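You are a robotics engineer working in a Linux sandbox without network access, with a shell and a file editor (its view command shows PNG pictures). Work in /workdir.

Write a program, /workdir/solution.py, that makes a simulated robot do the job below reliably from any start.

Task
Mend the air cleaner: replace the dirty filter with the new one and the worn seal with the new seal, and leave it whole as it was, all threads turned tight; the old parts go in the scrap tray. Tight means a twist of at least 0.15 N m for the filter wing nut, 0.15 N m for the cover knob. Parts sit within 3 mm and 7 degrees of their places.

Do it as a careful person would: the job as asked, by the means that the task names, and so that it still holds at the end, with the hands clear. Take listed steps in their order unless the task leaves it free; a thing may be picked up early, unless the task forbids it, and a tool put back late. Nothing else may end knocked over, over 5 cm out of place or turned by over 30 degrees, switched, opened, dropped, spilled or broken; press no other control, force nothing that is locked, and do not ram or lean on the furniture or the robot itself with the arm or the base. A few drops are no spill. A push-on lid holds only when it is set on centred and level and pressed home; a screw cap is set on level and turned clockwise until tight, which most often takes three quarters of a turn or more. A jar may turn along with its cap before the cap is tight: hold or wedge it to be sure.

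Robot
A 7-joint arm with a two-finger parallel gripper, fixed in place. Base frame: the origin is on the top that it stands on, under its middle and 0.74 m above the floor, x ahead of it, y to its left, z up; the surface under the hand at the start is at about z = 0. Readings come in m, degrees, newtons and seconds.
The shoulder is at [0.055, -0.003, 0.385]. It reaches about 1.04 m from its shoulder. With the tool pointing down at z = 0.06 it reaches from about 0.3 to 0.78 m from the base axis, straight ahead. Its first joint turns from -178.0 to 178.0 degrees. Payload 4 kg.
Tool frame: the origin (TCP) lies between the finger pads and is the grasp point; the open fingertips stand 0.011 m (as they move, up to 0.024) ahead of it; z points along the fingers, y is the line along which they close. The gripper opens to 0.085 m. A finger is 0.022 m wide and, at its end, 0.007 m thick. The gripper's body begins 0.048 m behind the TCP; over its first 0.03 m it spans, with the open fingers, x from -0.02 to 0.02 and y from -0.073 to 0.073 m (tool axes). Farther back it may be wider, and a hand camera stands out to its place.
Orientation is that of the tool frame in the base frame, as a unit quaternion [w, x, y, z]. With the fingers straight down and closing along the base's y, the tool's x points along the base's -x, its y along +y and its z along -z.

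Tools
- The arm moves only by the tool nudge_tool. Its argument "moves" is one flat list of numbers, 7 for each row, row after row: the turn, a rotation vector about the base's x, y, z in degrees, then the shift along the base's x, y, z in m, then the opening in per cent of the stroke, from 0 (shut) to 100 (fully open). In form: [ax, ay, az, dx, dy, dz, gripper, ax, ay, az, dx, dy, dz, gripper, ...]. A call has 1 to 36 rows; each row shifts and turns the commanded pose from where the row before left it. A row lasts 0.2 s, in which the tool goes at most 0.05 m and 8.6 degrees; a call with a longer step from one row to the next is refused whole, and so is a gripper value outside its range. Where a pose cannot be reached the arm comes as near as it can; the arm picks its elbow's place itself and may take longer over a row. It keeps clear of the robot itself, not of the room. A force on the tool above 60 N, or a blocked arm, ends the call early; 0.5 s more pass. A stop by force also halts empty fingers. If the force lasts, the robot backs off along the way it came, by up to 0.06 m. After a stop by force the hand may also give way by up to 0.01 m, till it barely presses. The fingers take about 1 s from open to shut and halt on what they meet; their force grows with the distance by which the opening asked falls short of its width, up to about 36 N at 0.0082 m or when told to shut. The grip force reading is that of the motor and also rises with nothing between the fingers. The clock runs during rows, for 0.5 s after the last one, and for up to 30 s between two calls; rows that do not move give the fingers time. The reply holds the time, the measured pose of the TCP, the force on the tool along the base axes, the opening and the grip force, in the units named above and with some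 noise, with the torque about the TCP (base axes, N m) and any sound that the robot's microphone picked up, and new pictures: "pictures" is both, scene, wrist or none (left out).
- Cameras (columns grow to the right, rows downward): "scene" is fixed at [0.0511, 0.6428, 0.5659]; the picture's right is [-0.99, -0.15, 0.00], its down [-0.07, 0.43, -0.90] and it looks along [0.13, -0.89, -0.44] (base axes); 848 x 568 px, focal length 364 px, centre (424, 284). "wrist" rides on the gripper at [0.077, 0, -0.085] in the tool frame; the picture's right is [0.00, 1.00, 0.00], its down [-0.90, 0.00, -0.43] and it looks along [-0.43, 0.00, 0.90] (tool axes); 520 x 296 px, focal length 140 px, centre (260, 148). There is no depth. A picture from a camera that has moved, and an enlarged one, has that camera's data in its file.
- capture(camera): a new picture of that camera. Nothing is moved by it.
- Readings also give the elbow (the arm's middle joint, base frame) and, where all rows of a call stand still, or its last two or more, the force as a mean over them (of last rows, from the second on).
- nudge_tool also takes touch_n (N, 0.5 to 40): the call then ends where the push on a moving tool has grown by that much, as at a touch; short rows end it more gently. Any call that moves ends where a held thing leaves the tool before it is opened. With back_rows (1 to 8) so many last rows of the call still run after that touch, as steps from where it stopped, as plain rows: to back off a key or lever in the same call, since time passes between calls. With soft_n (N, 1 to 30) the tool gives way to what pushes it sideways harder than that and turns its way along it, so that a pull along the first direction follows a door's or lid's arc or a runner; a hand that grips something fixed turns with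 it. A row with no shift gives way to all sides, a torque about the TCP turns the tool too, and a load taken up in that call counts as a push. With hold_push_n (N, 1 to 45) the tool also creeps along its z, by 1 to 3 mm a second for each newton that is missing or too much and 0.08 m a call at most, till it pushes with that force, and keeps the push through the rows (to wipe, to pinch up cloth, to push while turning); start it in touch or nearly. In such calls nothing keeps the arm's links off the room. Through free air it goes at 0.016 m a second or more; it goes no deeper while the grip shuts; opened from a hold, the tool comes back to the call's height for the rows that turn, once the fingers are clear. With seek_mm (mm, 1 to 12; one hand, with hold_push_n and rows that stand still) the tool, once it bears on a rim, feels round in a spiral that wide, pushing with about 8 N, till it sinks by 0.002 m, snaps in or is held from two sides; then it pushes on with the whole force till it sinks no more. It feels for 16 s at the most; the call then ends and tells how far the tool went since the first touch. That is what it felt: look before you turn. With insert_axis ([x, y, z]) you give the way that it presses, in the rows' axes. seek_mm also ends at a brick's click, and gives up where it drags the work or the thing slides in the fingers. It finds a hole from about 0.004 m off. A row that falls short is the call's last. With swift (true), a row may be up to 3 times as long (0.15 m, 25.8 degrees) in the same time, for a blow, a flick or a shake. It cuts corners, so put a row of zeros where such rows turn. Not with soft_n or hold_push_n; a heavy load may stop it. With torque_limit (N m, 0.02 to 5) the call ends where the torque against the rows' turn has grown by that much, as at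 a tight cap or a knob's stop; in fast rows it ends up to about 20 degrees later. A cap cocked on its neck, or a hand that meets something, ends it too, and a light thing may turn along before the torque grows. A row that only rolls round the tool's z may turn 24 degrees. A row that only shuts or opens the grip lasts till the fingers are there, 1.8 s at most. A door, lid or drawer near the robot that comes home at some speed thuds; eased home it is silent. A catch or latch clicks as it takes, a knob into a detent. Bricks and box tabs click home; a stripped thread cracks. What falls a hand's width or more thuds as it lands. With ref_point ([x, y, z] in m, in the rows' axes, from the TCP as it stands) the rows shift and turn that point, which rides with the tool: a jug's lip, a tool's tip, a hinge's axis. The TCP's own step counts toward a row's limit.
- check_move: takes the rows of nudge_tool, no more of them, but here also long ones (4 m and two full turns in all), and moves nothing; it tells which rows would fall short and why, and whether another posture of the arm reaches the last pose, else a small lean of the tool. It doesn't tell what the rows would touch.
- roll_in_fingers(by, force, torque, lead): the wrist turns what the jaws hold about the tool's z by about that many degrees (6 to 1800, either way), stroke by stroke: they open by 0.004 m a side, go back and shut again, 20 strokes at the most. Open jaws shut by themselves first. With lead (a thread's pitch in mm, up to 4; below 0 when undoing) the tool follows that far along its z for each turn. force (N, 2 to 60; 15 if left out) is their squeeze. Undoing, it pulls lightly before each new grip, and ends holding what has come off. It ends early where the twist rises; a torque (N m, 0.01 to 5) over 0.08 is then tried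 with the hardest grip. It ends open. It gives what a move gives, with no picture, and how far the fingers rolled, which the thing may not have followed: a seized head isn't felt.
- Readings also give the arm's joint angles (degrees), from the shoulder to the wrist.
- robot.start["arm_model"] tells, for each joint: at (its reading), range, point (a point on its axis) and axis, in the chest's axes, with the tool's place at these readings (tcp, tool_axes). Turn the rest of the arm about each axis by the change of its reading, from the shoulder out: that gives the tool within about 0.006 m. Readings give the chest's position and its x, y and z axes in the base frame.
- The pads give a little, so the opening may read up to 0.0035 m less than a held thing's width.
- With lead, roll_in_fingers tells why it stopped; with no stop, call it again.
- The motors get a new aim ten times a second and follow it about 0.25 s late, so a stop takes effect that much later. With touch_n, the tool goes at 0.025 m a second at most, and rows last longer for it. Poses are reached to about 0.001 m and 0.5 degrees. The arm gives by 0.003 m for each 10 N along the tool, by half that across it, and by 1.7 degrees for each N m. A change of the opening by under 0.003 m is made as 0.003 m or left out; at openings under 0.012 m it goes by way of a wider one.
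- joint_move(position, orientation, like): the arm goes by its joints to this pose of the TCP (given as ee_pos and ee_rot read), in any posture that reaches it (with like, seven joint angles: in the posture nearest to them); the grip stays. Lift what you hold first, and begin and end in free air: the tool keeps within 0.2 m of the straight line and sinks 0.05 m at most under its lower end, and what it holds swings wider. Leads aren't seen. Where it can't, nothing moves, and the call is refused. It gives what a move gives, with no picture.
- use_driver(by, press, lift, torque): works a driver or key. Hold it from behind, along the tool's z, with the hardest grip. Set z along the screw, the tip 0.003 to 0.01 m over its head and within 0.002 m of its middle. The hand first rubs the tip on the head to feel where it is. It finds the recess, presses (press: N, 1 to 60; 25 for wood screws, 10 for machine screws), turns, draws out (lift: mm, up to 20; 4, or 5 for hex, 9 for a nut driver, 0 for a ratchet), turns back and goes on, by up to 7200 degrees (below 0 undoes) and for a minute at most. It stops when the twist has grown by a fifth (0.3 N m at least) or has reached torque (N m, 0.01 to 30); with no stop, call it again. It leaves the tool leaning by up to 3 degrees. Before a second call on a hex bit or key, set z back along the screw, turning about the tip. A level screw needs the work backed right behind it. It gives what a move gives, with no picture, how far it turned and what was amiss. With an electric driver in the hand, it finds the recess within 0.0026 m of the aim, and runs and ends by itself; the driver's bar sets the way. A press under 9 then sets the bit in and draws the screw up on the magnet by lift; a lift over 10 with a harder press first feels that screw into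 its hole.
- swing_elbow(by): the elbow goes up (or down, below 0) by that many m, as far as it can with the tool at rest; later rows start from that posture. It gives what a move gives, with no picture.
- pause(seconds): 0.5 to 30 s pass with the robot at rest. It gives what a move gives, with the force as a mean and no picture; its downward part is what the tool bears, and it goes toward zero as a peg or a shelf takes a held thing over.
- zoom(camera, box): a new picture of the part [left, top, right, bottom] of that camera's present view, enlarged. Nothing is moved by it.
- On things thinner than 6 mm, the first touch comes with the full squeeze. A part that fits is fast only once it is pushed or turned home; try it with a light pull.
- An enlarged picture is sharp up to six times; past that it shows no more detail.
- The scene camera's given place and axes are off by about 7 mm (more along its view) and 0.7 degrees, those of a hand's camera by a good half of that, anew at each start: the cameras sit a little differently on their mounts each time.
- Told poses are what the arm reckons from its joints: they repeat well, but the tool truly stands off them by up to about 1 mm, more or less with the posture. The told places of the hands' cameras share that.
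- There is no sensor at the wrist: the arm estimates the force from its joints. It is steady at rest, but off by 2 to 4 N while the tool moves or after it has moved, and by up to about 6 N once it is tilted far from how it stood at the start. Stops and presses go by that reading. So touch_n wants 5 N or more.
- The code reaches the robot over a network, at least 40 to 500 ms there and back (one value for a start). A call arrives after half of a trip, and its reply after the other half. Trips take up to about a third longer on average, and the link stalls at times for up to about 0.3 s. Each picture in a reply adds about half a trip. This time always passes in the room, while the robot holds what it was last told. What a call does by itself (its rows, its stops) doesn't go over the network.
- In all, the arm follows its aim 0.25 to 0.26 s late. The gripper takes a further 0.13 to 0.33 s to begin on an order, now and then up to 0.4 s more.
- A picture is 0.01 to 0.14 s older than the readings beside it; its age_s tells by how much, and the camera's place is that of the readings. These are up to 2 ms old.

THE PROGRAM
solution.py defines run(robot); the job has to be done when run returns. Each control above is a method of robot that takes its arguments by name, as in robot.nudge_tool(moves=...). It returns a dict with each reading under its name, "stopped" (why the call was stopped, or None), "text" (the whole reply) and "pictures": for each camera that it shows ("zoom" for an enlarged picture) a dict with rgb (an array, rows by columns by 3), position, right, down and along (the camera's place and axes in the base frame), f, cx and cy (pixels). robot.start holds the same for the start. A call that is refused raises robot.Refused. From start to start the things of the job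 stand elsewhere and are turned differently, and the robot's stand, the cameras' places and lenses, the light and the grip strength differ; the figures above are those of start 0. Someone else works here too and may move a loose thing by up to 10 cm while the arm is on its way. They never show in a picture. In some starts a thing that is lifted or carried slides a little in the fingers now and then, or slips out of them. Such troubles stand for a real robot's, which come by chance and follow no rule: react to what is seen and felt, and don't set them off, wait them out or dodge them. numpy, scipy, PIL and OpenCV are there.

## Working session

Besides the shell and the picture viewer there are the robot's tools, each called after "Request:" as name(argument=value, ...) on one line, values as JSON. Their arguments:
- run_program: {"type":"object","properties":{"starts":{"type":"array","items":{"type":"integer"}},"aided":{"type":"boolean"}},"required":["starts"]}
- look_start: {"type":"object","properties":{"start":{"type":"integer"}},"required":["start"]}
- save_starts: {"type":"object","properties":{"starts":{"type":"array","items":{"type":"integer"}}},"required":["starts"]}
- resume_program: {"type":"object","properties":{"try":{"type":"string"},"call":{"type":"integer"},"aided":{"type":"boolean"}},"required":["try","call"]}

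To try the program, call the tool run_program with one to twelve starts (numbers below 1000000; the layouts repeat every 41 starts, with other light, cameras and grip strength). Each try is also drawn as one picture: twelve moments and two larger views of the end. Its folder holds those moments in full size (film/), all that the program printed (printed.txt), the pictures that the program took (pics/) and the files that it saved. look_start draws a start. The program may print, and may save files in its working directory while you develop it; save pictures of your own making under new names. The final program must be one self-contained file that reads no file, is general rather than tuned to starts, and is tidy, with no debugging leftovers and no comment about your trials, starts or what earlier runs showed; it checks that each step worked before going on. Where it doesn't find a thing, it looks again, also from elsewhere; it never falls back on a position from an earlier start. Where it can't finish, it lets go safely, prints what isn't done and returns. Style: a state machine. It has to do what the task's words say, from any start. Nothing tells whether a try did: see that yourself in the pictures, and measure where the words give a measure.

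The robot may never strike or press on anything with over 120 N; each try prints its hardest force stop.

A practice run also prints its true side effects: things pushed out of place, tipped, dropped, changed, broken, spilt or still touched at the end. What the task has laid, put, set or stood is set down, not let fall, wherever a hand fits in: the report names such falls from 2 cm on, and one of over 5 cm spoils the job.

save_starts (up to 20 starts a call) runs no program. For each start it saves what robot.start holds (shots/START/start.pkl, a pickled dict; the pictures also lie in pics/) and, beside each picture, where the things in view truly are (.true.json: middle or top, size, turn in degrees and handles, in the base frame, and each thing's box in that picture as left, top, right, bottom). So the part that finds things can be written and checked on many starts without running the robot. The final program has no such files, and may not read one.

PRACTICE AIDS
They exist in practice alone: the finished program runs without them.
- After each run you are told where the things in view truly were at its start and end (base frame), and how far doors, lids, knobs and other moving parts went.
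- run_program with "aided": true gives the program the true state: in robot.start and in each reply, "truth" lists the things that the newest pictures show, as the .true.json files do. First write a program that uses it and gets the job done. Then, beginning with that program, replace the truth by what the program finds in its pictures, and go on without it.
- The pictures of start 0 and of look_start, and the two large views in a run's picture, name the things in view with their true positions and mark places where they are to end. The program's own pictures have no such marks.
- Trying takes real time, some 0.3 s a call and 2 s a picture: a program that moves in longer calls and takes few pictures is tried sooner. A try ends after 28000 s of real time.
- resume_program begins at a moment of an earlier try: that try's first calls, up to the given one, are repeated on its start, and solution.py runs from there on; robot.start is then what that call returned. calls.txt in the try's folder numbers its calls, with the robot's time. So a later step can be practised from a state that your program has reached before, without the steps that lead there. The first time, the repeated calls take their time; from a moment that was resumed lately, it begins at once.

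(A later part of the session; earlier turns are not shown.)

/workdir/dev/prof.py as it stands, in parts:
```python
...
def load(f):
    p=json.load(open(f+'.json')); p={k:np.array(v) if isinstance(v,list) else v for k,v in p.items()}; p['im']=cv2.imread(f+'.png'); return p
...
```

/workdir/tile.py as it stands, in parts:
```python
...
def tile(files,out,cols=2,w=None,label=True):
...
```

View /workdir/view/a.jpg

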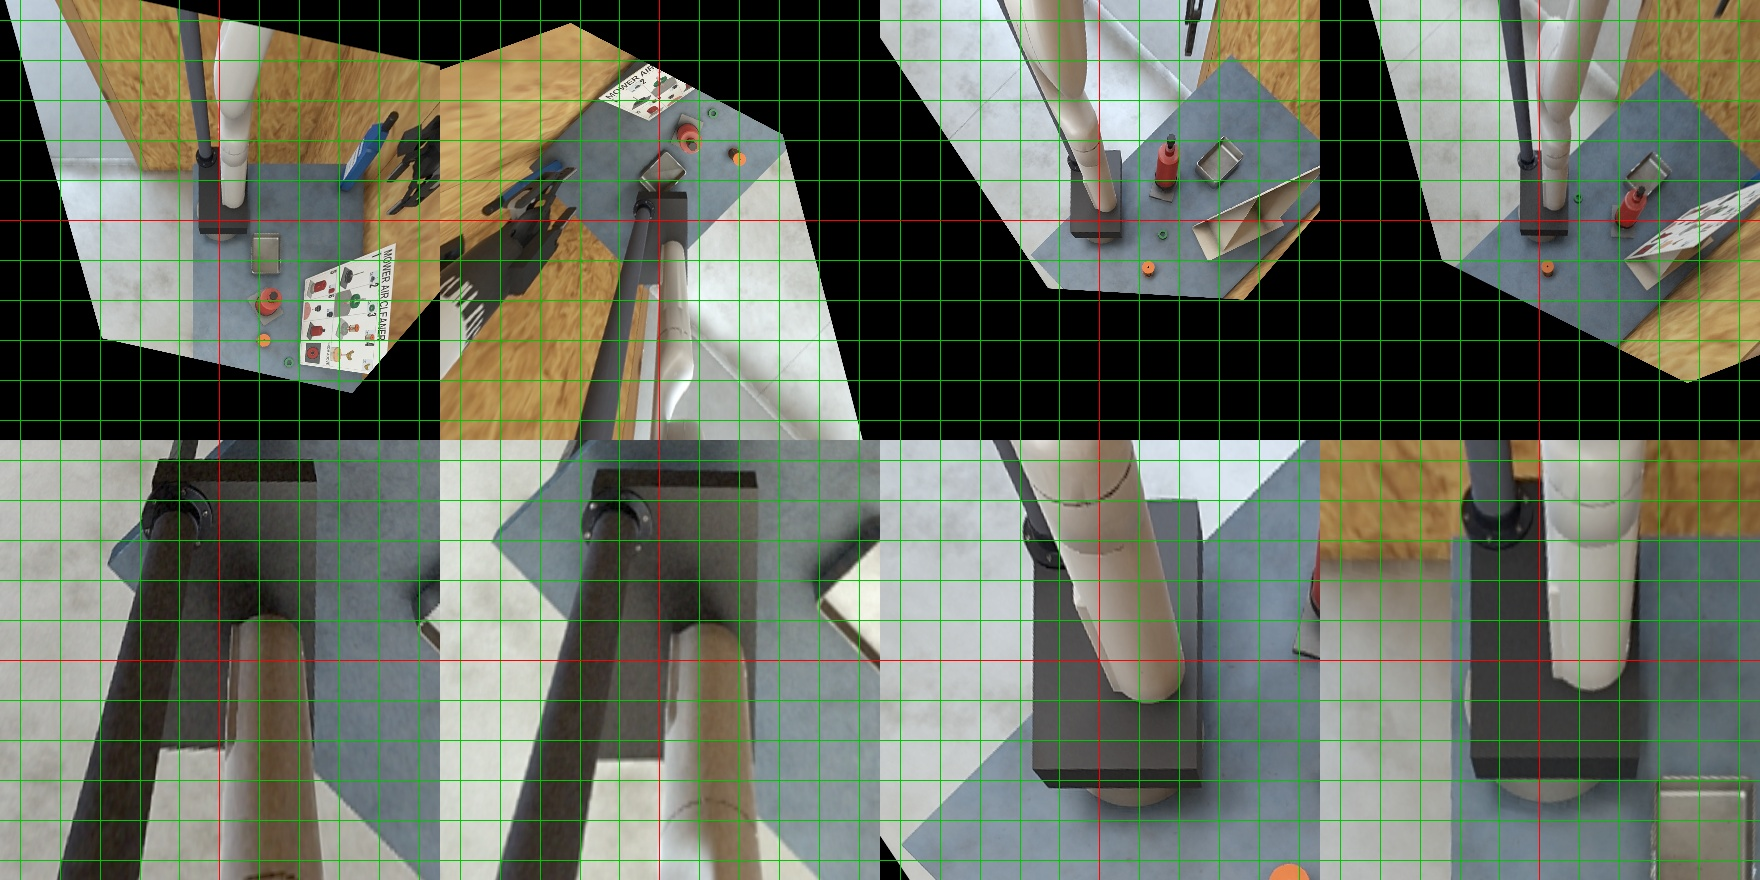

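```bash
cd /workdir && ls && ls dev runs && cat dev/xlib.py && cat dev/mk.sh && cat layouts.txt | head -60
```

```text
dev
layouts.txt
pics
runs
shots
solution.py
start0
tile.py
view
dev:
mk.sh
prof.py
top.py
xlib.py

runs:
004_start2
005_start2
006_start2
007_start2
008_start2
009_start2
010_start2
011_start2
012_start2
013_start2
014_start2
015_start2
import numpy as np, math
from scipy.spatial.transform import Rotation as Rot
np.set_printoptions(precision=4,suppress=True,linewidth=200)
def proj(p,X):
    d=np.array(X)-p['position']; z=d@p['along']
    return np.array([p['cx']+p['f']*(d@p['right'])/z,p['cy']+p['f']*(d@p['down'])/z])
def down(yaw,tilt=0):
    """tool -x points along yaw; tilt>0 leans the fingers toward -x (away from camera)"""
    R=np.array([[-1,0,0],[0,1,0],[0,0,-1.]])
    return Rot.from_euler('z',yaw,degrees=True).as_matrix()@Rot.from_euler('y',-tilt,degrees=True).as_matrix()@R
def tip(w): return 0.011+math.sqrt(0.0575**2-(0.037-(0.085-w)/2)**2)-0.044
class X:
    def __init__(s,robot):
        s.r=robot; s.last=robot.start; s.g=100; s.truth=robot.start.get('truth',[]); s.scene=None
        if 'scene' in robot.start.get('pictures',{}): s.scene=robot.start['pictures']['scene']
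    def call(s,name,quiet=False,**k):
        r=getattr(s.r,name)(**k)
        if 'ee_pos' in r: s.last=r
        if 'truth' in r: s.truth=r['truth']
        if 'scene' in r.get('pictures',{}): s.scene=r['pictures']['scene']
        if not quiet and name not in('zoom','capture'):
            if 'ee_pos' in r:
                R=s.R; ex={a:b for a,b in r.items() if a not in ('text','time','ee_pos','ee_rot','force','mean force','torque','width','finger_force','joint angles','elbow','chest position','chest axes','truth','pictures') and not a.startswith(('joints allow','stopped in')) and b is not None}; ex={a:(b[:60] if isinstance(b,str) else b) for a,b in ex.items()}
                print('%s %s t%.1f p%s yaw%.1f z%s F%s T%s w%.4f ff%.0f j3,7 %d %d'%(name[:5],{a:b for a,b in k.items() if a not in('moves','pictures','position','orientation','like')} or '',r['time'],r['ee_pos'],np.degrees(np.arctan2(-R[0,1],R[1,1])),np.round(R[:2,2],3),r.get('mean force',r['force']),r['torque'][2],r['width'],r['finger_force'],r['joint angles'][2],r['joint angles'][6]),ex or '')
            else: print(name,r['text'])
        return r
    @property
    def p(s): return np.array(s.last['ee_pos'])
    @property
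    def R(s):
        w,x,y,z=s.last['ee_rot']; return Rot.from_quat([x,y,z,w]).as_matrix()
    def T(s,n):
        for t in s.truth:
            if t['name']==n: return t
    def show(s,*names):
        for t in s.truth:
            if not names or any(n in t['name'] for n in names): print('   T',t['name'],t.get('centre'),t['yaw'],t.get('tilt'),t.get('foot_top_z'),t['size'] if not names else '')
    def go(s,p=None,R=None,g=None,step=0.04,astep=8,still=0,**k):
        p=s.p if p is None else np.array(p,float); R=s.R if R is None else R
        if g is not None: s.g=g
        d=p-s.p; rv=Rot.from_matrix(R@s.R.T).as_rotvec(degrees=True)
        n=max(1,int(np.ceil(max(np.linalg.norm(d)/step,np.linalg.norm(rv)/astep))))
        rows=[[*(rv/n),*(d/n),s.g]]*n+[[0]*6+[s.g]]*still
        for i in range(0,len(rows),36):
            r=s.call('nudge_tool',moves=[float(v) for row in rows[i:i+36] for v in row],**k)
        return r
    def rel(s,d,**k): return s.go(s.p+np.array(d),**k)
    def grip(s,g,**k):
        s.g=g; return s.call('nudge_tool',moves=[0]*6+[g],**k)
    def zoomat(s,cam,X,half):
        if cam=='scene':
            if s.scene is None: s.call('capture',camera='scene')
            p=s.scene; W,H=848,568
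        else:
            R=s.R; p=dict(position=s.p+R@[0.077,0,-0.085],right=R@[0,1,0],down=R@[-.903,0,-.43],along=R@[-.43,0,.903],f=139.6,cx=260,cy=148); W,H=520,296
        u=proj(p,X); z=(np.array(X)-p['position'])@p['along']; h=half*p['f']/z
        box=[int(max(0,u[0]-h*W/H)),int(max(0,u[1]-h)),int(min(W,u[0]+h*W/H)),int(min(H,u[1]+h))]
        return s.call('zoom',camera=cam,box=box)['pictures']['zoom']
    def rows(s,rows,**k): return s.call('nudge_tool',moves=[float(v) for row in rows for v in row],**k)
    def roll(s,deg,step=22.5,**k):
        n=int(np.ceil(abs(deg)/step)); return s.rows([[0,0,deg/n,0,0,0,s.g]]*n,**k)
    def jm(s,p,R,like=None,**k):
        q=Rot.from_matrix(R).as_quat(); a=dict(position=[float(v) for v in p],orientation=[float(v) for v in (q[3],*q[:3])])
        if like is not None: a['like']=[float(v) for v in like]
        r=s.call('joint_move',**a,**k); print('     q',r['joint angles']); return r
#!/bin/bash
cat /workdir/dev/xlib.py - > /workdir/solution.py
0 ee [0.2675, -0.426, 0.2664] [0.0, 0.0, 1.0, 0.0] cam [0.0511 0.6428 0.5659] 364.4 (568, 848, 3) 139.6 (296, 520, 3) sh [0.06, 0.0, -0.1283] [0.0, 0.0, 0.3847]
     air cleaner base [0.548, -0.338, 0.069] [0.16, 0.12, 0.137] -85.0 [0.0, 0.137]
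     new seal [0.861, -0.509, 0.005] [0.046, 0.046, 0.01] -123.0 [0.0, 0.01]
     new filter [0.816, -0.404, 0.024] [0.058, 0.058, 0.048] -158.0 [0.0, 0.048]
     air cleaner cover [0.548, -0.338, 0.079] [0.099, 0.099, 0.098] -85.0 [0.03, 0.128]
     cover knob [0.548, -0.338, 0.139] [0.03, 0.03, 0.023] -85.0 [0.128, 0.151]
     scrap tray [0.396, -0.085, 0.015] [0.19, 0.14, 0.03] -45.0 [0.0, 0.03]
1 ee [0.4965, -0.221, 0.324] [0.0, 0.0, 1.0, 0.0] cam [ 0.0509 -0.6461  0.7224] 388.7 (568, 848, 3) 139.6 (296, 520, 3) sh [0.06, 0.0, -0.1283] [0.0001, 0.0002, 0.3848]
     air cleaner base [0.221, -0.435, 0.069] [0.16, 0.12, 0.137] -58.0 [0.0, 0.137]
     new seal [0.338, -0.714, 0.005] [0.046, 0.046, 0.01] -31.0 [0.0, 0.01]
     new filter [0.206, -0.607, 0.024] [0.058, 0.058, 0.048] -58.0 [0.0, 0.048]
     air cleaner cover [0.221, -0.435, 0.079] [0.099, 0.099, 0.098] -58.0 [0.03, 0.128]
     cover knob [0.221, -0.435, 0.139] [0.03, 0.03, 0.023] -58.0 [0.128, 0.151]
     air cleaner leaflet [0.5, -0.52, 0.133] [0.42, 0.193, 0.265] -94.0 [0.0, 0.265]
     scrap tray [0.22, -0.19, 0.015] [0.19, 0.14, 0.03] -90.0 [0.0, 0.03]
2 ee [0.2855, -0.3606, 0.3556] [0.0, 0.0, 1.0, 0.0] cam [ 0.402  -0.4958  0.7227] 375.6 (568, 848, 3) 139.6 (296, 520, 3) sh [0.06, 0.0, -0.1283] [0.0002, -0.0001, 0.3847]
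     air cleaner base [0.502, -0.225, 0.069] [0.16, 0.12, 0.137] -67.0 [0.0, 0.137]
     new seal [0.677, -0.317, 0.005] [0.046, 0.046, 0.01] -108.0 [0.0, 0.01]
     new filter [0.561, -0.43, 0.024] [0.058, 0.058, 0.048] -93.0 [0.0, 0.048]
     air cleaner cover [0.502, -0.225, 0.079] [0.099, 0.099, 0.098] -67.0 [0.03, 0.128]
     cover knob [0.502, -0.225, 0.139] [0.03, 0.03, 0.023] -67.0 [0.128, 0.151]
3 ee [-0.1781, 0.424, 0.3103] [0.0, 0.0, 1.0, 0.0] cam [0.0477 0.6456 0.5631] 284.2 (568, 848, 3) 139.6 (296, 520, 3) sh [0.06, 0.0, -0.1283] [-0.0002, 0.0001, 0.3847]
     air cleaner base [0.133, 0.45, 0.069] [0.16, 0.12, 0.137] 68.0 [0.0, 0.137]
     new seal [0.262, 0.546, 0.005] [0.046, 0.046, 0.01] 151.0 [0.0, 0.01]
     new filter [0.367, 0.345, 0.024] [0.058, 0.058, 0.048] -76.0 [0.0, 0.048]
     air cleaner cover [0.133, 0.45, 0.079] [0.099, 0.099, 0.098] 68.0 [0.03, 0.128]
     cover knob [0.133, 0.45, 0.139] [0.03, 0.03, 0.023] 68.0 [0.128, 0.151]
     scrap tray [0.014, 0.255, 0.015] [0.19, 0.14, 0.03] 45.0 [0.0, 0.03]
     air cleaner leaflet [0.062, 0.709, 0.133] [0.42, 0.193, 0.265] 35.0 [0.0, 0.265]
     oil bottle [-0.534, 0.272, 0.109] [0.1, 0.058, 0.218] 33.0 [0.0, 0.218]
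4 ee [0.1483, -0.4349, 0.3296] [0.0, 0.0, 1.0, 0.0] cam [0.0549 0.4945 0.5659] 316.3 (568, 848, 3) 139.6 (296, 520, 3) sh [0.06, 0.0, -0.1283] [-0.0001, 0.0001, 0.3849]
     air cleaner base [0.444, -0.382, 0.069] [0.16, 0.12, 0.137] -59.0 [0.0, 0.137]
     new seal [0.772, -0.266, 0.005] [0.046, 0.046, 0.01] -94.0 [0.0, 0.01]
     new filter [0.681, -0.307, 0.024] [0.058, 0.058, 0.048] -34.0 [0.0, 0.048]
     air cleaner cover [0.444, -0.382, 0.079] [0.099, 0.099, 0.098] -59.0 [0.03, 0.128]
     cover knob [0.444, -0.382, 0.139] [0.03, 0.03, 0.023] -59.0 [0.128, 0.151]
5 ee [0.5094, -0.1403, 0.3244] [0.0, -0.001, 1.0, 0.001] cam [ 0.2208 -0.6439  0.564 ] 295.5 (568, 848, 3) 139.6 (296, 520, 3) sh [0.06, 0.0, -0.1283] [0.0, -0.0, 0.3847]
     air cleaner base [0.544, -0.29, 0.069] [0.16, 0.12, 0.137] -39.0 [0.0, 0.137]
     new seal [0.444, -0.429, 0.005] [0.046, 0.046, 0.01] -160.0 [0.0, 0.01]
     new filter [0.585, -0.565, 0.024] [0.058, 0.058, 0.048] 162.0 [0.0, 0.048]
     air cleaner cover [0.544, -0.29, 0.079] [0.099, 0.099, 0.098] -39.0 [0.03, 0.128]
     cover knob [0.544, -0.29, 0.139] [0.03, 0.03, 0.023] -39.0 [0.128, 0.151]
     air cleaner leaflet [0.718, -0.111, 0.133] [0.42, 0.193, 0.265] -65.0 [0.0, 0.265]
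     scrap tray [0.361, -0.12, 0.015] [0.19, 0.14, 0.03] -45.0 [0.0, 0.03]
6 ee [0.1781, -0.4284, 0.3011] [0.0, 0.0, 1.0, 0.0] cam [0.0507 0.4928 0.5659] 352.3 (568, 848, 3) 139.6 (296, 520, 3) sh [0.06, 0.0, -0.1283] [-0.0001, -0.0002, 0.3847]
     air cleaner base [0.464, -0.322, 0.069] [0.16, 0.12, 0.137] -28.0 [0.0, 0.137]
     new seal [0.86, -0.451, 0.005] [0.046, 0.046, 0.01] -123.0 [0.0, 0.01]
     new filter [0.639, -0.482, 0.024] [0.058, 0.058, 0.048] -158.0 [0.0, 0.048]
     air cleaner cover [0.464, -0.322, 0.079] [0.099, 0.099, 0.098] -28.0 [0.03, 0.128]
     cover knob [0.464, -0.322, 0.139] [0.03, 0.03, 0.023] -28.0 [0.128, 0.151]
7 ee [0.3651, -0.3423, 0.3271] [0.0, 0.0, 1.0, 0.0] cam [0.0534 0.494  0.7252] 343.6 (568, 848, 3) 139.6 (296, 520, 3) sh [0.06, 0.0, -0.1283] [0.0, -0.0, 0.3849]
     air cleaner base [0.382, -0.326, 0.069] [0.16, 0.12, 0.137] 30.0 [0.0, 0.137]
     new seal [0.744, -0.432, 0.005] [0.046, 0.046, 0.01] -164.0 [0.0, 0.01]
     new filter [0.664, -0.375, 0.024] [0.058, 0.058, 0.048] -146.0 [0.0, 0.048]
     air cleaner cover [0.382, -0.326, 0.079] [0.099, 0.099, 0.098] 30.0 [0.03, 0.128]
     cover knob [0.382, -0.326, 0.139] [0.03, 0.03, 0.023] 30.0 [0.128, 0.151]
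     scrap tray [0.396, -0.085, 0.015] [0.19, 0.14, 0.03] -45.0 [0.0, 0.03]
8 ee [0.1275, 0.4117, 0.2805] [0.0, 0.001, 1.0, 0.001] cam [0.3984 0.6464 0.5624] 284.2 (568, 848, 3) 139.6 (296, 520, 3) sh [0.06, 0.0, -0.1283] [-0.0, -0.0, 0.3847]
     air cleaner base [0.238, 0.59, 0.069] [0.16, 0.12, 0.137] -81.0 [0.0, 0.137]
     new seal [0.287, 0.262, 0.005] [0.046, 0.046, 0.01] -171.0 [0.0, 0.01]
```

```bash
cd /workdir && python3 -c "
import pickle,json
s=pickle.load(open('shots/2/start.pkl','rb'))
for k,v in s.items():
    if k=='pictures':
        for c,p in v.items(): print(c,{a:(b if a!='rgb' else b.shape) for a,b in p.items()})
    else: print(k,v)
"; ls shots/2 shots/2/pics; cat shots/2/pics/*scene*.true.json | head -120
```

```text
stopped None
text time: 0.0
ee_pos: [0.2855, -0.3606, 0.3556]
ee_rot: [0.0, 0.0, 1.0, 0.0]
force: [0.0, 0.0, 0.0]
torque: [0.0, 0.0, 0.0]
width: 0.0853
finger_force: 0.0
joint angles: [-54.8, 18.5, 4.6, 93.7, -1.6, 67.8, -120.3]
elbow: [0.133, -0.112, 0.7841]
chest position: [0.0002, -0.0001, 0.3847]
chest axes: [[1.0, 0.0, 0.0], [0.0, 1.0, 0.0], [0.0, 0.0, 1.0]]
time 0.0
ee_pos [0.2855, -0.3606, 0.3556]
ee_rot [0.0, 0.0, 1.0, 0.0]
force [0.0, 0.0, 0.0]
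torque [0.0, 0.0, 0.0]
width 0.0853
finger_force 0.0
joint angles [-54.8, 18.5, 4.6, 93.7, -1.6, 67.8, -120.3]
elbow [0.133, -0.112, 0.7841]
chest position [0.0002, -0.0001, 0.3847]
chest axes [[1.0, 0.0, 0.0], [0.0, 1.0, 0.0], [0.0, 0.0, 1.0]]
scene {'position': array([ 0.402 , -0.4958,  0.7227]), 'right': array([ 0.896 , -0.4441,  0.    ]), 'down': array([-0.3645, -0.7354, -0.5713]), 'along': array([ 0.2537,  0.5119, -0.8207]), 'f': 375.6, 'cx': 424.0, 'cy': 284.0, 'age_s': 0.047, 'rgb': (568, 848, 3)}
wrist {'position': array([ 0.2086, -0.3617,  0.44  ]), 'right': array([-4.e-04,  1.e+00, -3.e-04]), 'down': array([9.027e-01, 5.000e-04, 4.303e-01]), 'along': array([ 4.303e-01, -2.000e-04, -9.027e-01]), 'f': 139.6, 'cx': 260.0, 'cy': 148.0, 'age_s': 0.026, 'rgb': (296, 520, 3)}
arm_model {'at': [-54.81, 18.48, 4.57, 93.71, -1.58, 67.83, -120.26], 'range': [[-175.0, 175.0], [-126.0, 126.0], [-175.0, 175.0], [2.0, 145.0], [-175.0, 175.0], [-117.0, 117.0], [-175.0, 175.0]], 'point': [[0.06, 0.0, -0.1283], [0.0556, -0.0031, 0.0], [0.0888, -0.0613, 0.1996], [0.1327, -0.1125, 0.3989], [0.2355, -0.276, 0.3203], [0.2851, -0.3606, 0.2804], [0.2854, -0.3606, 0.1129]], 'axis': [[0.0, 0.0, 1.0], [0.8173, 0.5763, 0.0], [-0.1826, 0.259, -0.9484], [0.8582, 0.5127, -0.0252], [-0.4669, 0.8001, 0.3767], [0.8637, 0.5039, 0.0003], [-0.0006, 0.0005, 1.0]], 'slides': [False, False, False, False, False, False, False], 'tcp': [0.2855, -0.3607, -0.0291], 'tool_axes': [[-1.0, 0.0, -0.0006], [0.0, 1.0, -0.0005], [0.0006, -0.0005, -1.0]]}
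shots/2:
pics
start.pkl

shots/2/pics:
000_scene.json
000_scene.png
000_scene.true.json
000_wrist.json
000_wrist.png
000_wrist.true.json
{"time_s": 0.0, "things": [{"name": "air cleaner base", "centre": [0.502, -0.225, 0.069], "size": [0.16, 0.12, 0.137], "yaw": -67.0, "tilt": 0, "foot_top_z": [0.0, 0.137], "box": [361, 347, 460, 422]}, {"name": "new seal", "centre": [0.677, -0.317, 0.005], "size": [0.046, 0.046, 0.01], "yaw": -108.0, "tilt": 0, "foot_top_z": [0.0, 0.01], "box": [498, 362, 523, 386]}, {"name": "new filter", "centre": [0.561, -0.43, 0.024], "size": [0.058, 0.058, 0.048], "yaw": -93.0, "tilt": 0, "foot_top_z": [0.0, 0.048], "box": [474, 434, 512, 476]}, {"name": "air cleaner cover", "centre": [0.502, -0.225, 0.079], "size": [0.099, 0.099, 0.098], "yaw": -67.0, "tilt": 0, "foot_top_z": [0.03, 0.128], "box": [382, 326, 436, 392]}, {"name": "cover knob", "centre": [0.502, -0.225, 0.139], "size": [0.03, 0.03, 0.023], "yaw": -67.0, "tilt": 0, "foot_top_z": [0.128, 0.151], "box": [397, 330, 417, 351]}, {"name": "scrap tray", "top": [0.361, -0.05, 0.004], "size": [0.17, 0.12], "yaw": -45.0}]}
```

View /workdir/start0/pics/000_scene.png

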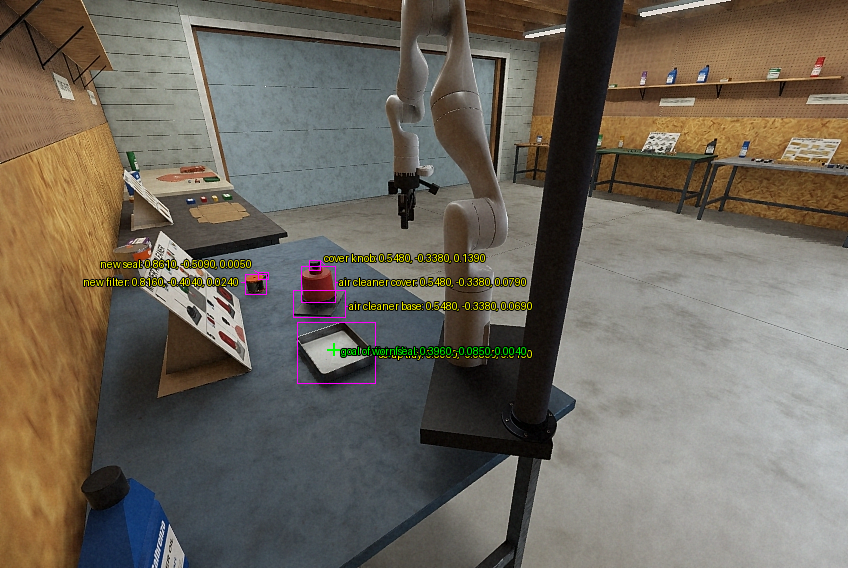

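```bash
cd /workdir && cat tile.py; cat dev/top.py; ls runs/005_start2/pics runs/007_start2/pics runs/011_start2/pics runs/012_start2/pics runs/013_start2/pics | tr '\n' ' '
```

```text
import sys,cv2,numpy as np
def tile(files,out,cols=2,w=None,label=True):
    ims=[]
    for f in files:
        im=cv2.imread(f) if isinstance(f,str) else f
        if w: im=cv2.resize(im,(w,int(round(im.shape[0]*w/im.shape[1]))),interpolation=cv2.INTER_AREA if w<im.shape[1] else cv2.INTER_CUBIC)
        if label and isinstance(f,str): cv2.putText(im,f.split('/')[-1][:-4],(4,16),0,0.5,(0,255,255),1)
        ims.append(im)
    H=max(i.shape[0] for i in ims);W=max(i.shape[1] for i in ims)
    rows=(len(ims)+cols-1)//cols
    c=np.zeros((rows*H,cols*W,3),np.uint8)
    for k,i in enumerate(ims): c[k//cols*H:k//cols*H+i.shape[0],k%cols*W:k%cols*W+i.shape[1]]=i
    cv2.imwrite(out,c)
if __name__=='__main__':
    tile(sys.argv[4:],sys.argv[1],int(sys.argv[2]),int(sys.argv[3]) or None)
import pickle,cv2,numpy as np,sys
sys.path.insert(0,'.'); from tile import tile
def proj(p,X):
    d=np.array(X)-p['position']; z=np.maximum(d@p['along'],1e-3)
    return np.stack([p['cx']+p['f']*(d@p['right'])/z,p['cy']+p['f']*(d@p['down'])/z],-1)
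def top(p,z,lo,hi,s,grid):
    n=int((hi-lo)*s); xx,yy=np.meshgrid(lo+np.arange(n)/s,hi-np.arange(n)/s)
    u=proj(p,np.stack([xx,yy,0*xx+z],-1)).astype(np.float32)
    im=cv2.remap(p['rgb'][...,::-1].copy(),u[...,0]-.5,u[...,1]-.5,cv2.INTER_LINEAR)
    im=(255*(im/255.)**0.7).astype(np.uint8)
    for g in np.arange(np.ceil(lo/grid)*grid,hi,grid):
        c=(0,0,255) if abs(g)<1e-6 else (0,200,0)
        cv2.line(im,(int((g-lo)*s),0),(int((g-lo)*s),n),c,1); cv2.line(im,(0,int((hi-g)*s)),(n,int((hi-g)*s)),c,1)
    return im
if __name__=='__main__':
    ims=[]
    for i in (1,3,30,36):
        p=pickle.load(open(f'shots/{i}/start.pkl','rb'))['pictures']['scene']
        ims.append(top(p,0,-1.1,1.1,200,0.2))
    for i in (0,12,30,1):
        p=pickle.load(open(f'shots/{i}/start.pkl','rb'))['pictures']['scene']
        ims.append(top(p,0.10,-0.275,0.275,800,0.05))
    tile(ims,'view/a.jpg',4)
runs/005_start2/pics: 000_scene.json 000_scene.png 000_wrist.json 000_wrist.png 001_scene.json 001_scene.png 001_wrist.json 001_wrist.png 003_zoom.json 003_zoom.png 004_zoom.json 004_zoom.png 005_wrist.json 005_wrist.png 006_zoom.json 006_zoom.png 008_zoom.json 008_zoom.png 011_wrist.json 011_wrist.png 014_wrist.json 014_wrist.png 017_wrist.json 017_wrist.png  runs/007_start2/pics: 023_wrist.json 023_wrist.png 026_wrist.json 026_wrist.png 027_wrist.json 027_wrist.png 028_wrist.json 028_wrist.png 029_zoom.json 029_zoom.png 033_zoom.json 033_zoom.png 035_wrist.json 035_wrist.png 036_zoom.json 036_zoom.png 038_scene.json 038_scene.png 038_wrist.json 038_wrist.png 039_zoom.json 039_zoom.png 042_wrist.json 042_wrist.png 045_scene.json 045_scene.png 045_wrist.json 045_wrist.png 046_zoom.json 046_zoom.png 047_zoom.json 047_zoom.png 048_zoom.json 048_zoom.png  runs/011_start2/pics: 048_scene.json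 048_scene.png 048_wrist.json 048_wrist.png 053_wrist.json 053_wrist.png 054_zoom.json 054_zoom.png 057_zoom.json 057_zoom.png 058_wrist.json 058_wrist.png 061_zoom.json 061_zoom.png 062_wrist.json 062_wrist.png 065_zoom.json 065_zoom.png 066_wrist.json 066_wrist.png  runs/012_start2/pics: 048_scene.json 048_scene.png 048_wrist.json 048_wrist.png 056_wrist.json 056_wrist.png 064_wrist.json 064_wrist.png 071_wrist.json 071_wrist.png 079_wrist.json 079_wrist.png 087_wrist.json 087_wrist.png 094_wrist.json 094_wrist.png 102_wrist.json 102_wrist.png 110_wrist.json 110_wrist.png 117_wrist.json 117_wrist.png 127_wrist.json 127_wrist.png 137_wrist.json 137_wrist.png 146_wrist.json 146_wrist.png 156_wrist.json 156_wrist.png 165_wrist.json 165_wrist.png 168_zoom.json 168_zoom.png 170_wrist.json 170_wrist.png 171_zoom.json 171_zoom.png 172_zoom.json 172_zoom.png  runs/013_start2/pics: 171_wrist.json 171_wrist.png 178_wrist.json 178_wrist.png 179_zoom.json 179_zoom.png 183_zoom.json 183_zoom.png 186_zoom.json 186_zoom.png 187_wrist.json 187_wrist.png 193_wrist.json 193_wrist.png 197_zoom.json 197_zoom.png 198_scene.json 198_scene.png 199_zoom.json 199_zoom.png 201_wrist.json 201_wrist.png 203_zoom.json 203_zoom.png 204_zoom.json 204_zoom.png 205_wrist.json 205_wrist.png 206_wrist.json 206_wrist.png 213_wrist.json 213_wrist.png 217_wrist.json 217_wrist.png 218_wrist.json 218_wrist.png 221_zoom.json 221_zoom.png 223_wrist.json 223_wrist.png 225_wrist.json 225_wrist.png 231_zoom.json 231_zoom.png 232_wrist.json 232_wrist.png 235_wrist.json 235_wrist.png 237_wrist.json 237_wrist.png 238_wrist.json 238_wrist.png 243_zoom.json 243_zoom.png 245_wrist.json 245_wrist.png 249_zoom.json 249_zoom.png 250_wrist.json 250_wrist.png 251_zoom.json 251_zoom.png 
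```

```bash
cd /workdir && python3 tile.py view/a.jpg 4 420 runs/005_start2/pics/00{3,4,6,8}_zoom.png runs/007_start2/pics/0{29,33,36,39,46,47,48}_zoom.png runs/011_start2/pics/0{54,57,61,65}_zoom.png runs/012_start2/pics/1{68,71,72}_zoom.png runs/013_start2/pics/{179,183,186,197,199,203,204,221,231,243,249,251}_zoom.png
```

```text
(no output)
```

View /workdir/view/a.jpg

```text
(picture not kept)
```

```bash
cd /workdir && python3 tile.py view/a.jpg 4 420 $(for i in 1 3 5 8 9 11 13 14 17 19 22 25 27 30 33 36 38 39 40 77; do echo shots/$i/pics/000_scene.png; done)
cat > dev/lay.py <<'E'
import json,glob,numpy as np,cv2,pickle
def load(i):
    T={}
    for j in (i,i+41):
        for f in glob.glob(f'/workdir/shots/{j}/pics/*.true.json'):
            for t in json.load(open(f))['things']:
                if t['name'] not in T or 'centre' in t: T[t['name']]=t
    return T
if __name__=='__main__':
    ims=[]
    for i in range(41):
        T=load(i); S=120; im=np.full((240,240,3),255,np.uint8)
        P=lambda p:(int(120+p[0]*S),int(120-p[1]*S))
        cv2.circle(im,P((0.06,0)),int(.72*S),(200,200,200)); cv2.circle(im,P((0.06,0)),int(.24*S),(200,200,200))
        cv2.rectangle(im,P((-.08,-.125)),P((.125,.21)),(0,0,0))
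        for n,t in T.items():
            c=t.get('centre',t.get('top')); 
            if c is None: continue
            col={'new seal':(0,160,0),'new filter':(0,128,255),'air cleaner base':(0,0,255),'scrap tray':(128,128,128),'air cleaner leaflet':(255,0,255)}.get(n,(255,0,0))
            if n in('air cleaner cover','cover knob'): continue
            b=cv2.boxPoints(((c[0]*1000,c[1]*1000),(t['size'][0]*1000,t['size'][1]*1000),t['yaw']))/1000
            cv2.polylines(im,[np.array([P(p) for p in b])],True,col,1,cv2.LINE_AA)
        cv2.putText(im,str(i),(2,14),0,.5,(0,0,0)); ims.append(im)
    from tile import tile
    tile(ims,'view/b.png',7)
E
PYTHONPATH=. python3 dev/lay.py
```

```text
Traceback (most recent call last):
  File "/workdir/dev/lay.py", line 1, in <module>
    import json,glob,numpy as np,cv2,pickle
ModuleNotFoundError: No module named 'cv2'
```

View /workdir/view/a.jpg

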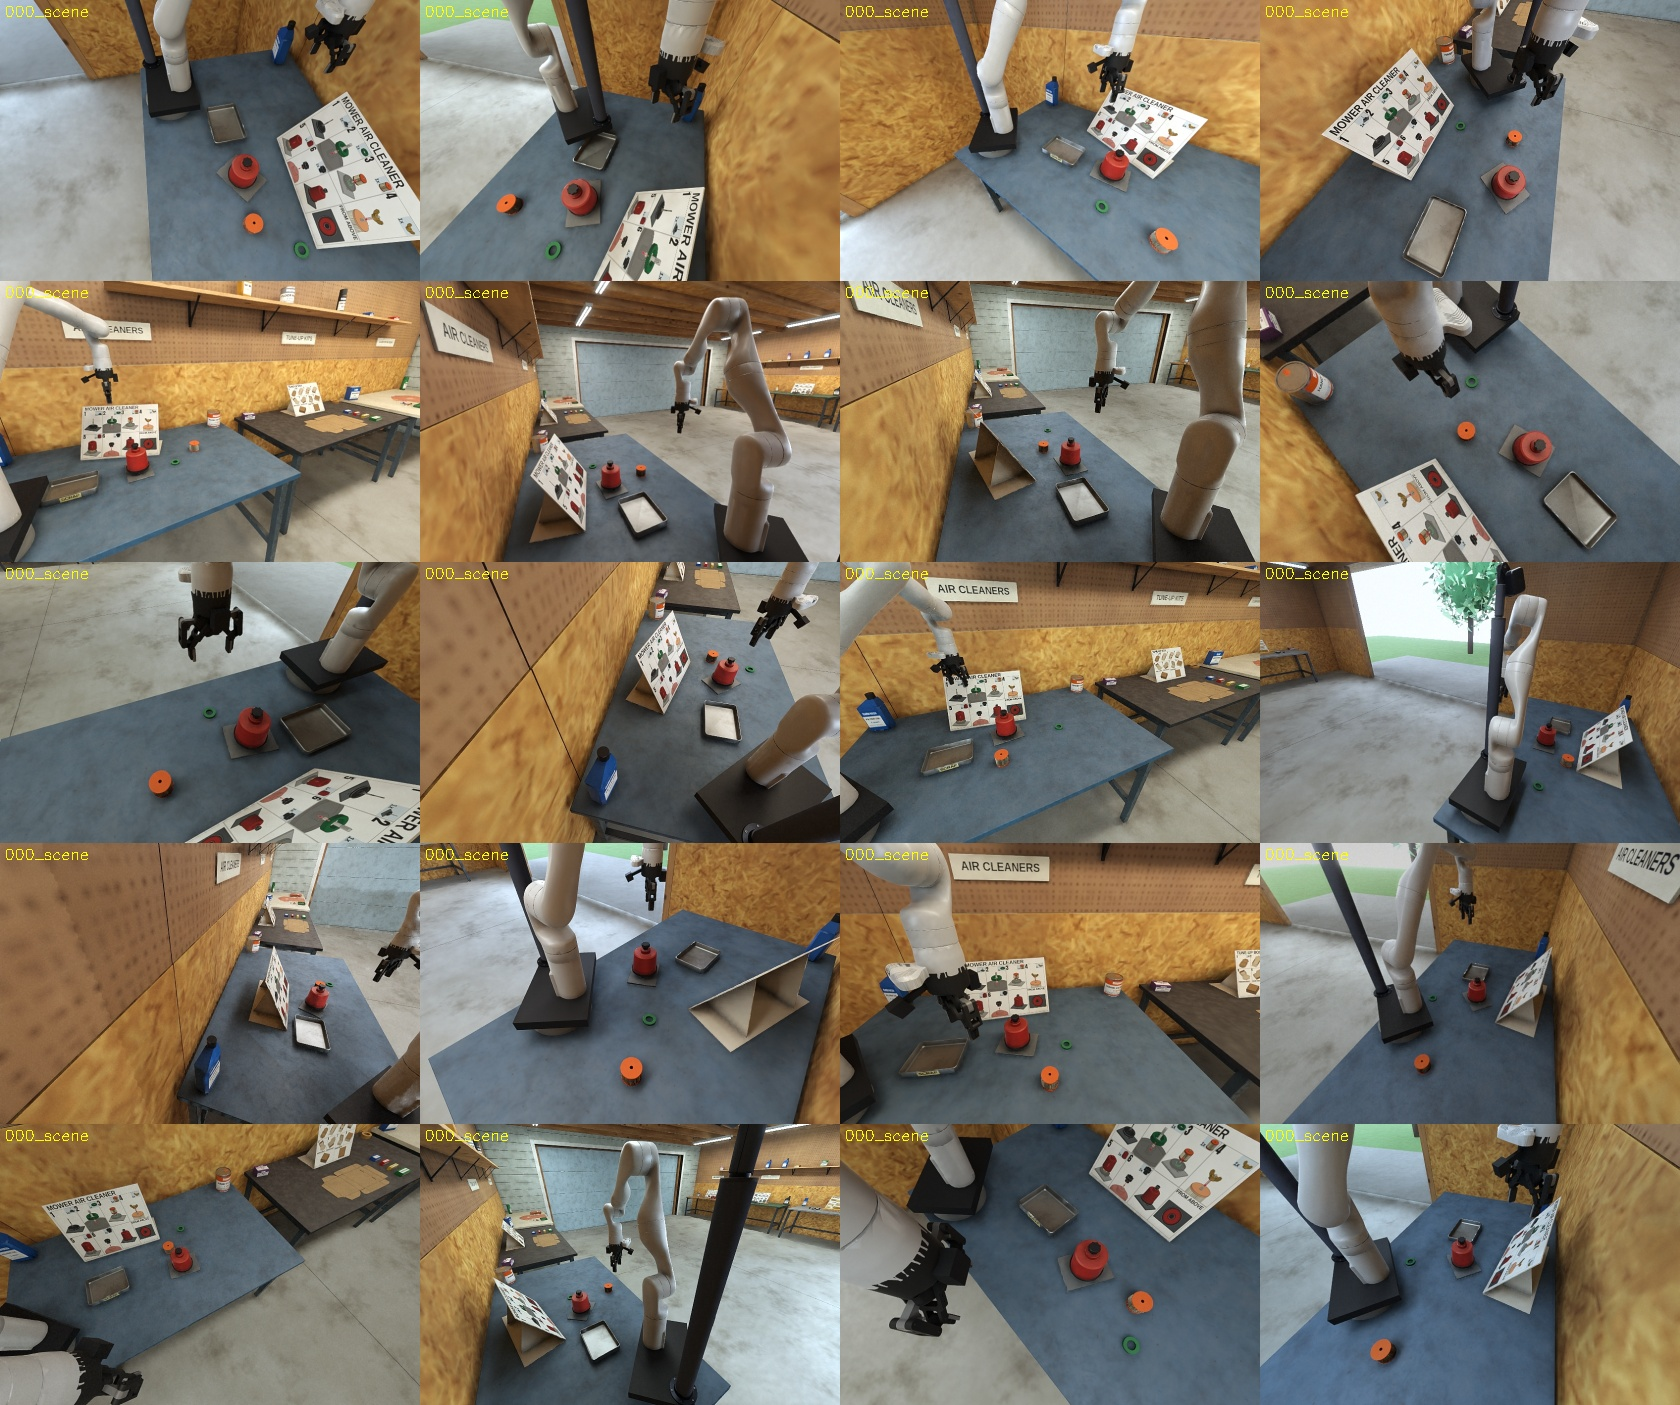

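View /workdir/view/b.png

```text
The path /workdir/view/b.png does not exist. Please provide a valid path.
```

```bash
cd /workdir && echo $PYTHONPATH; sed -i '1a import sys; sys.path.insert(0,"/workdir")' dev/lay.py && python3 dev/lay.py
```

```text
(no output)
```

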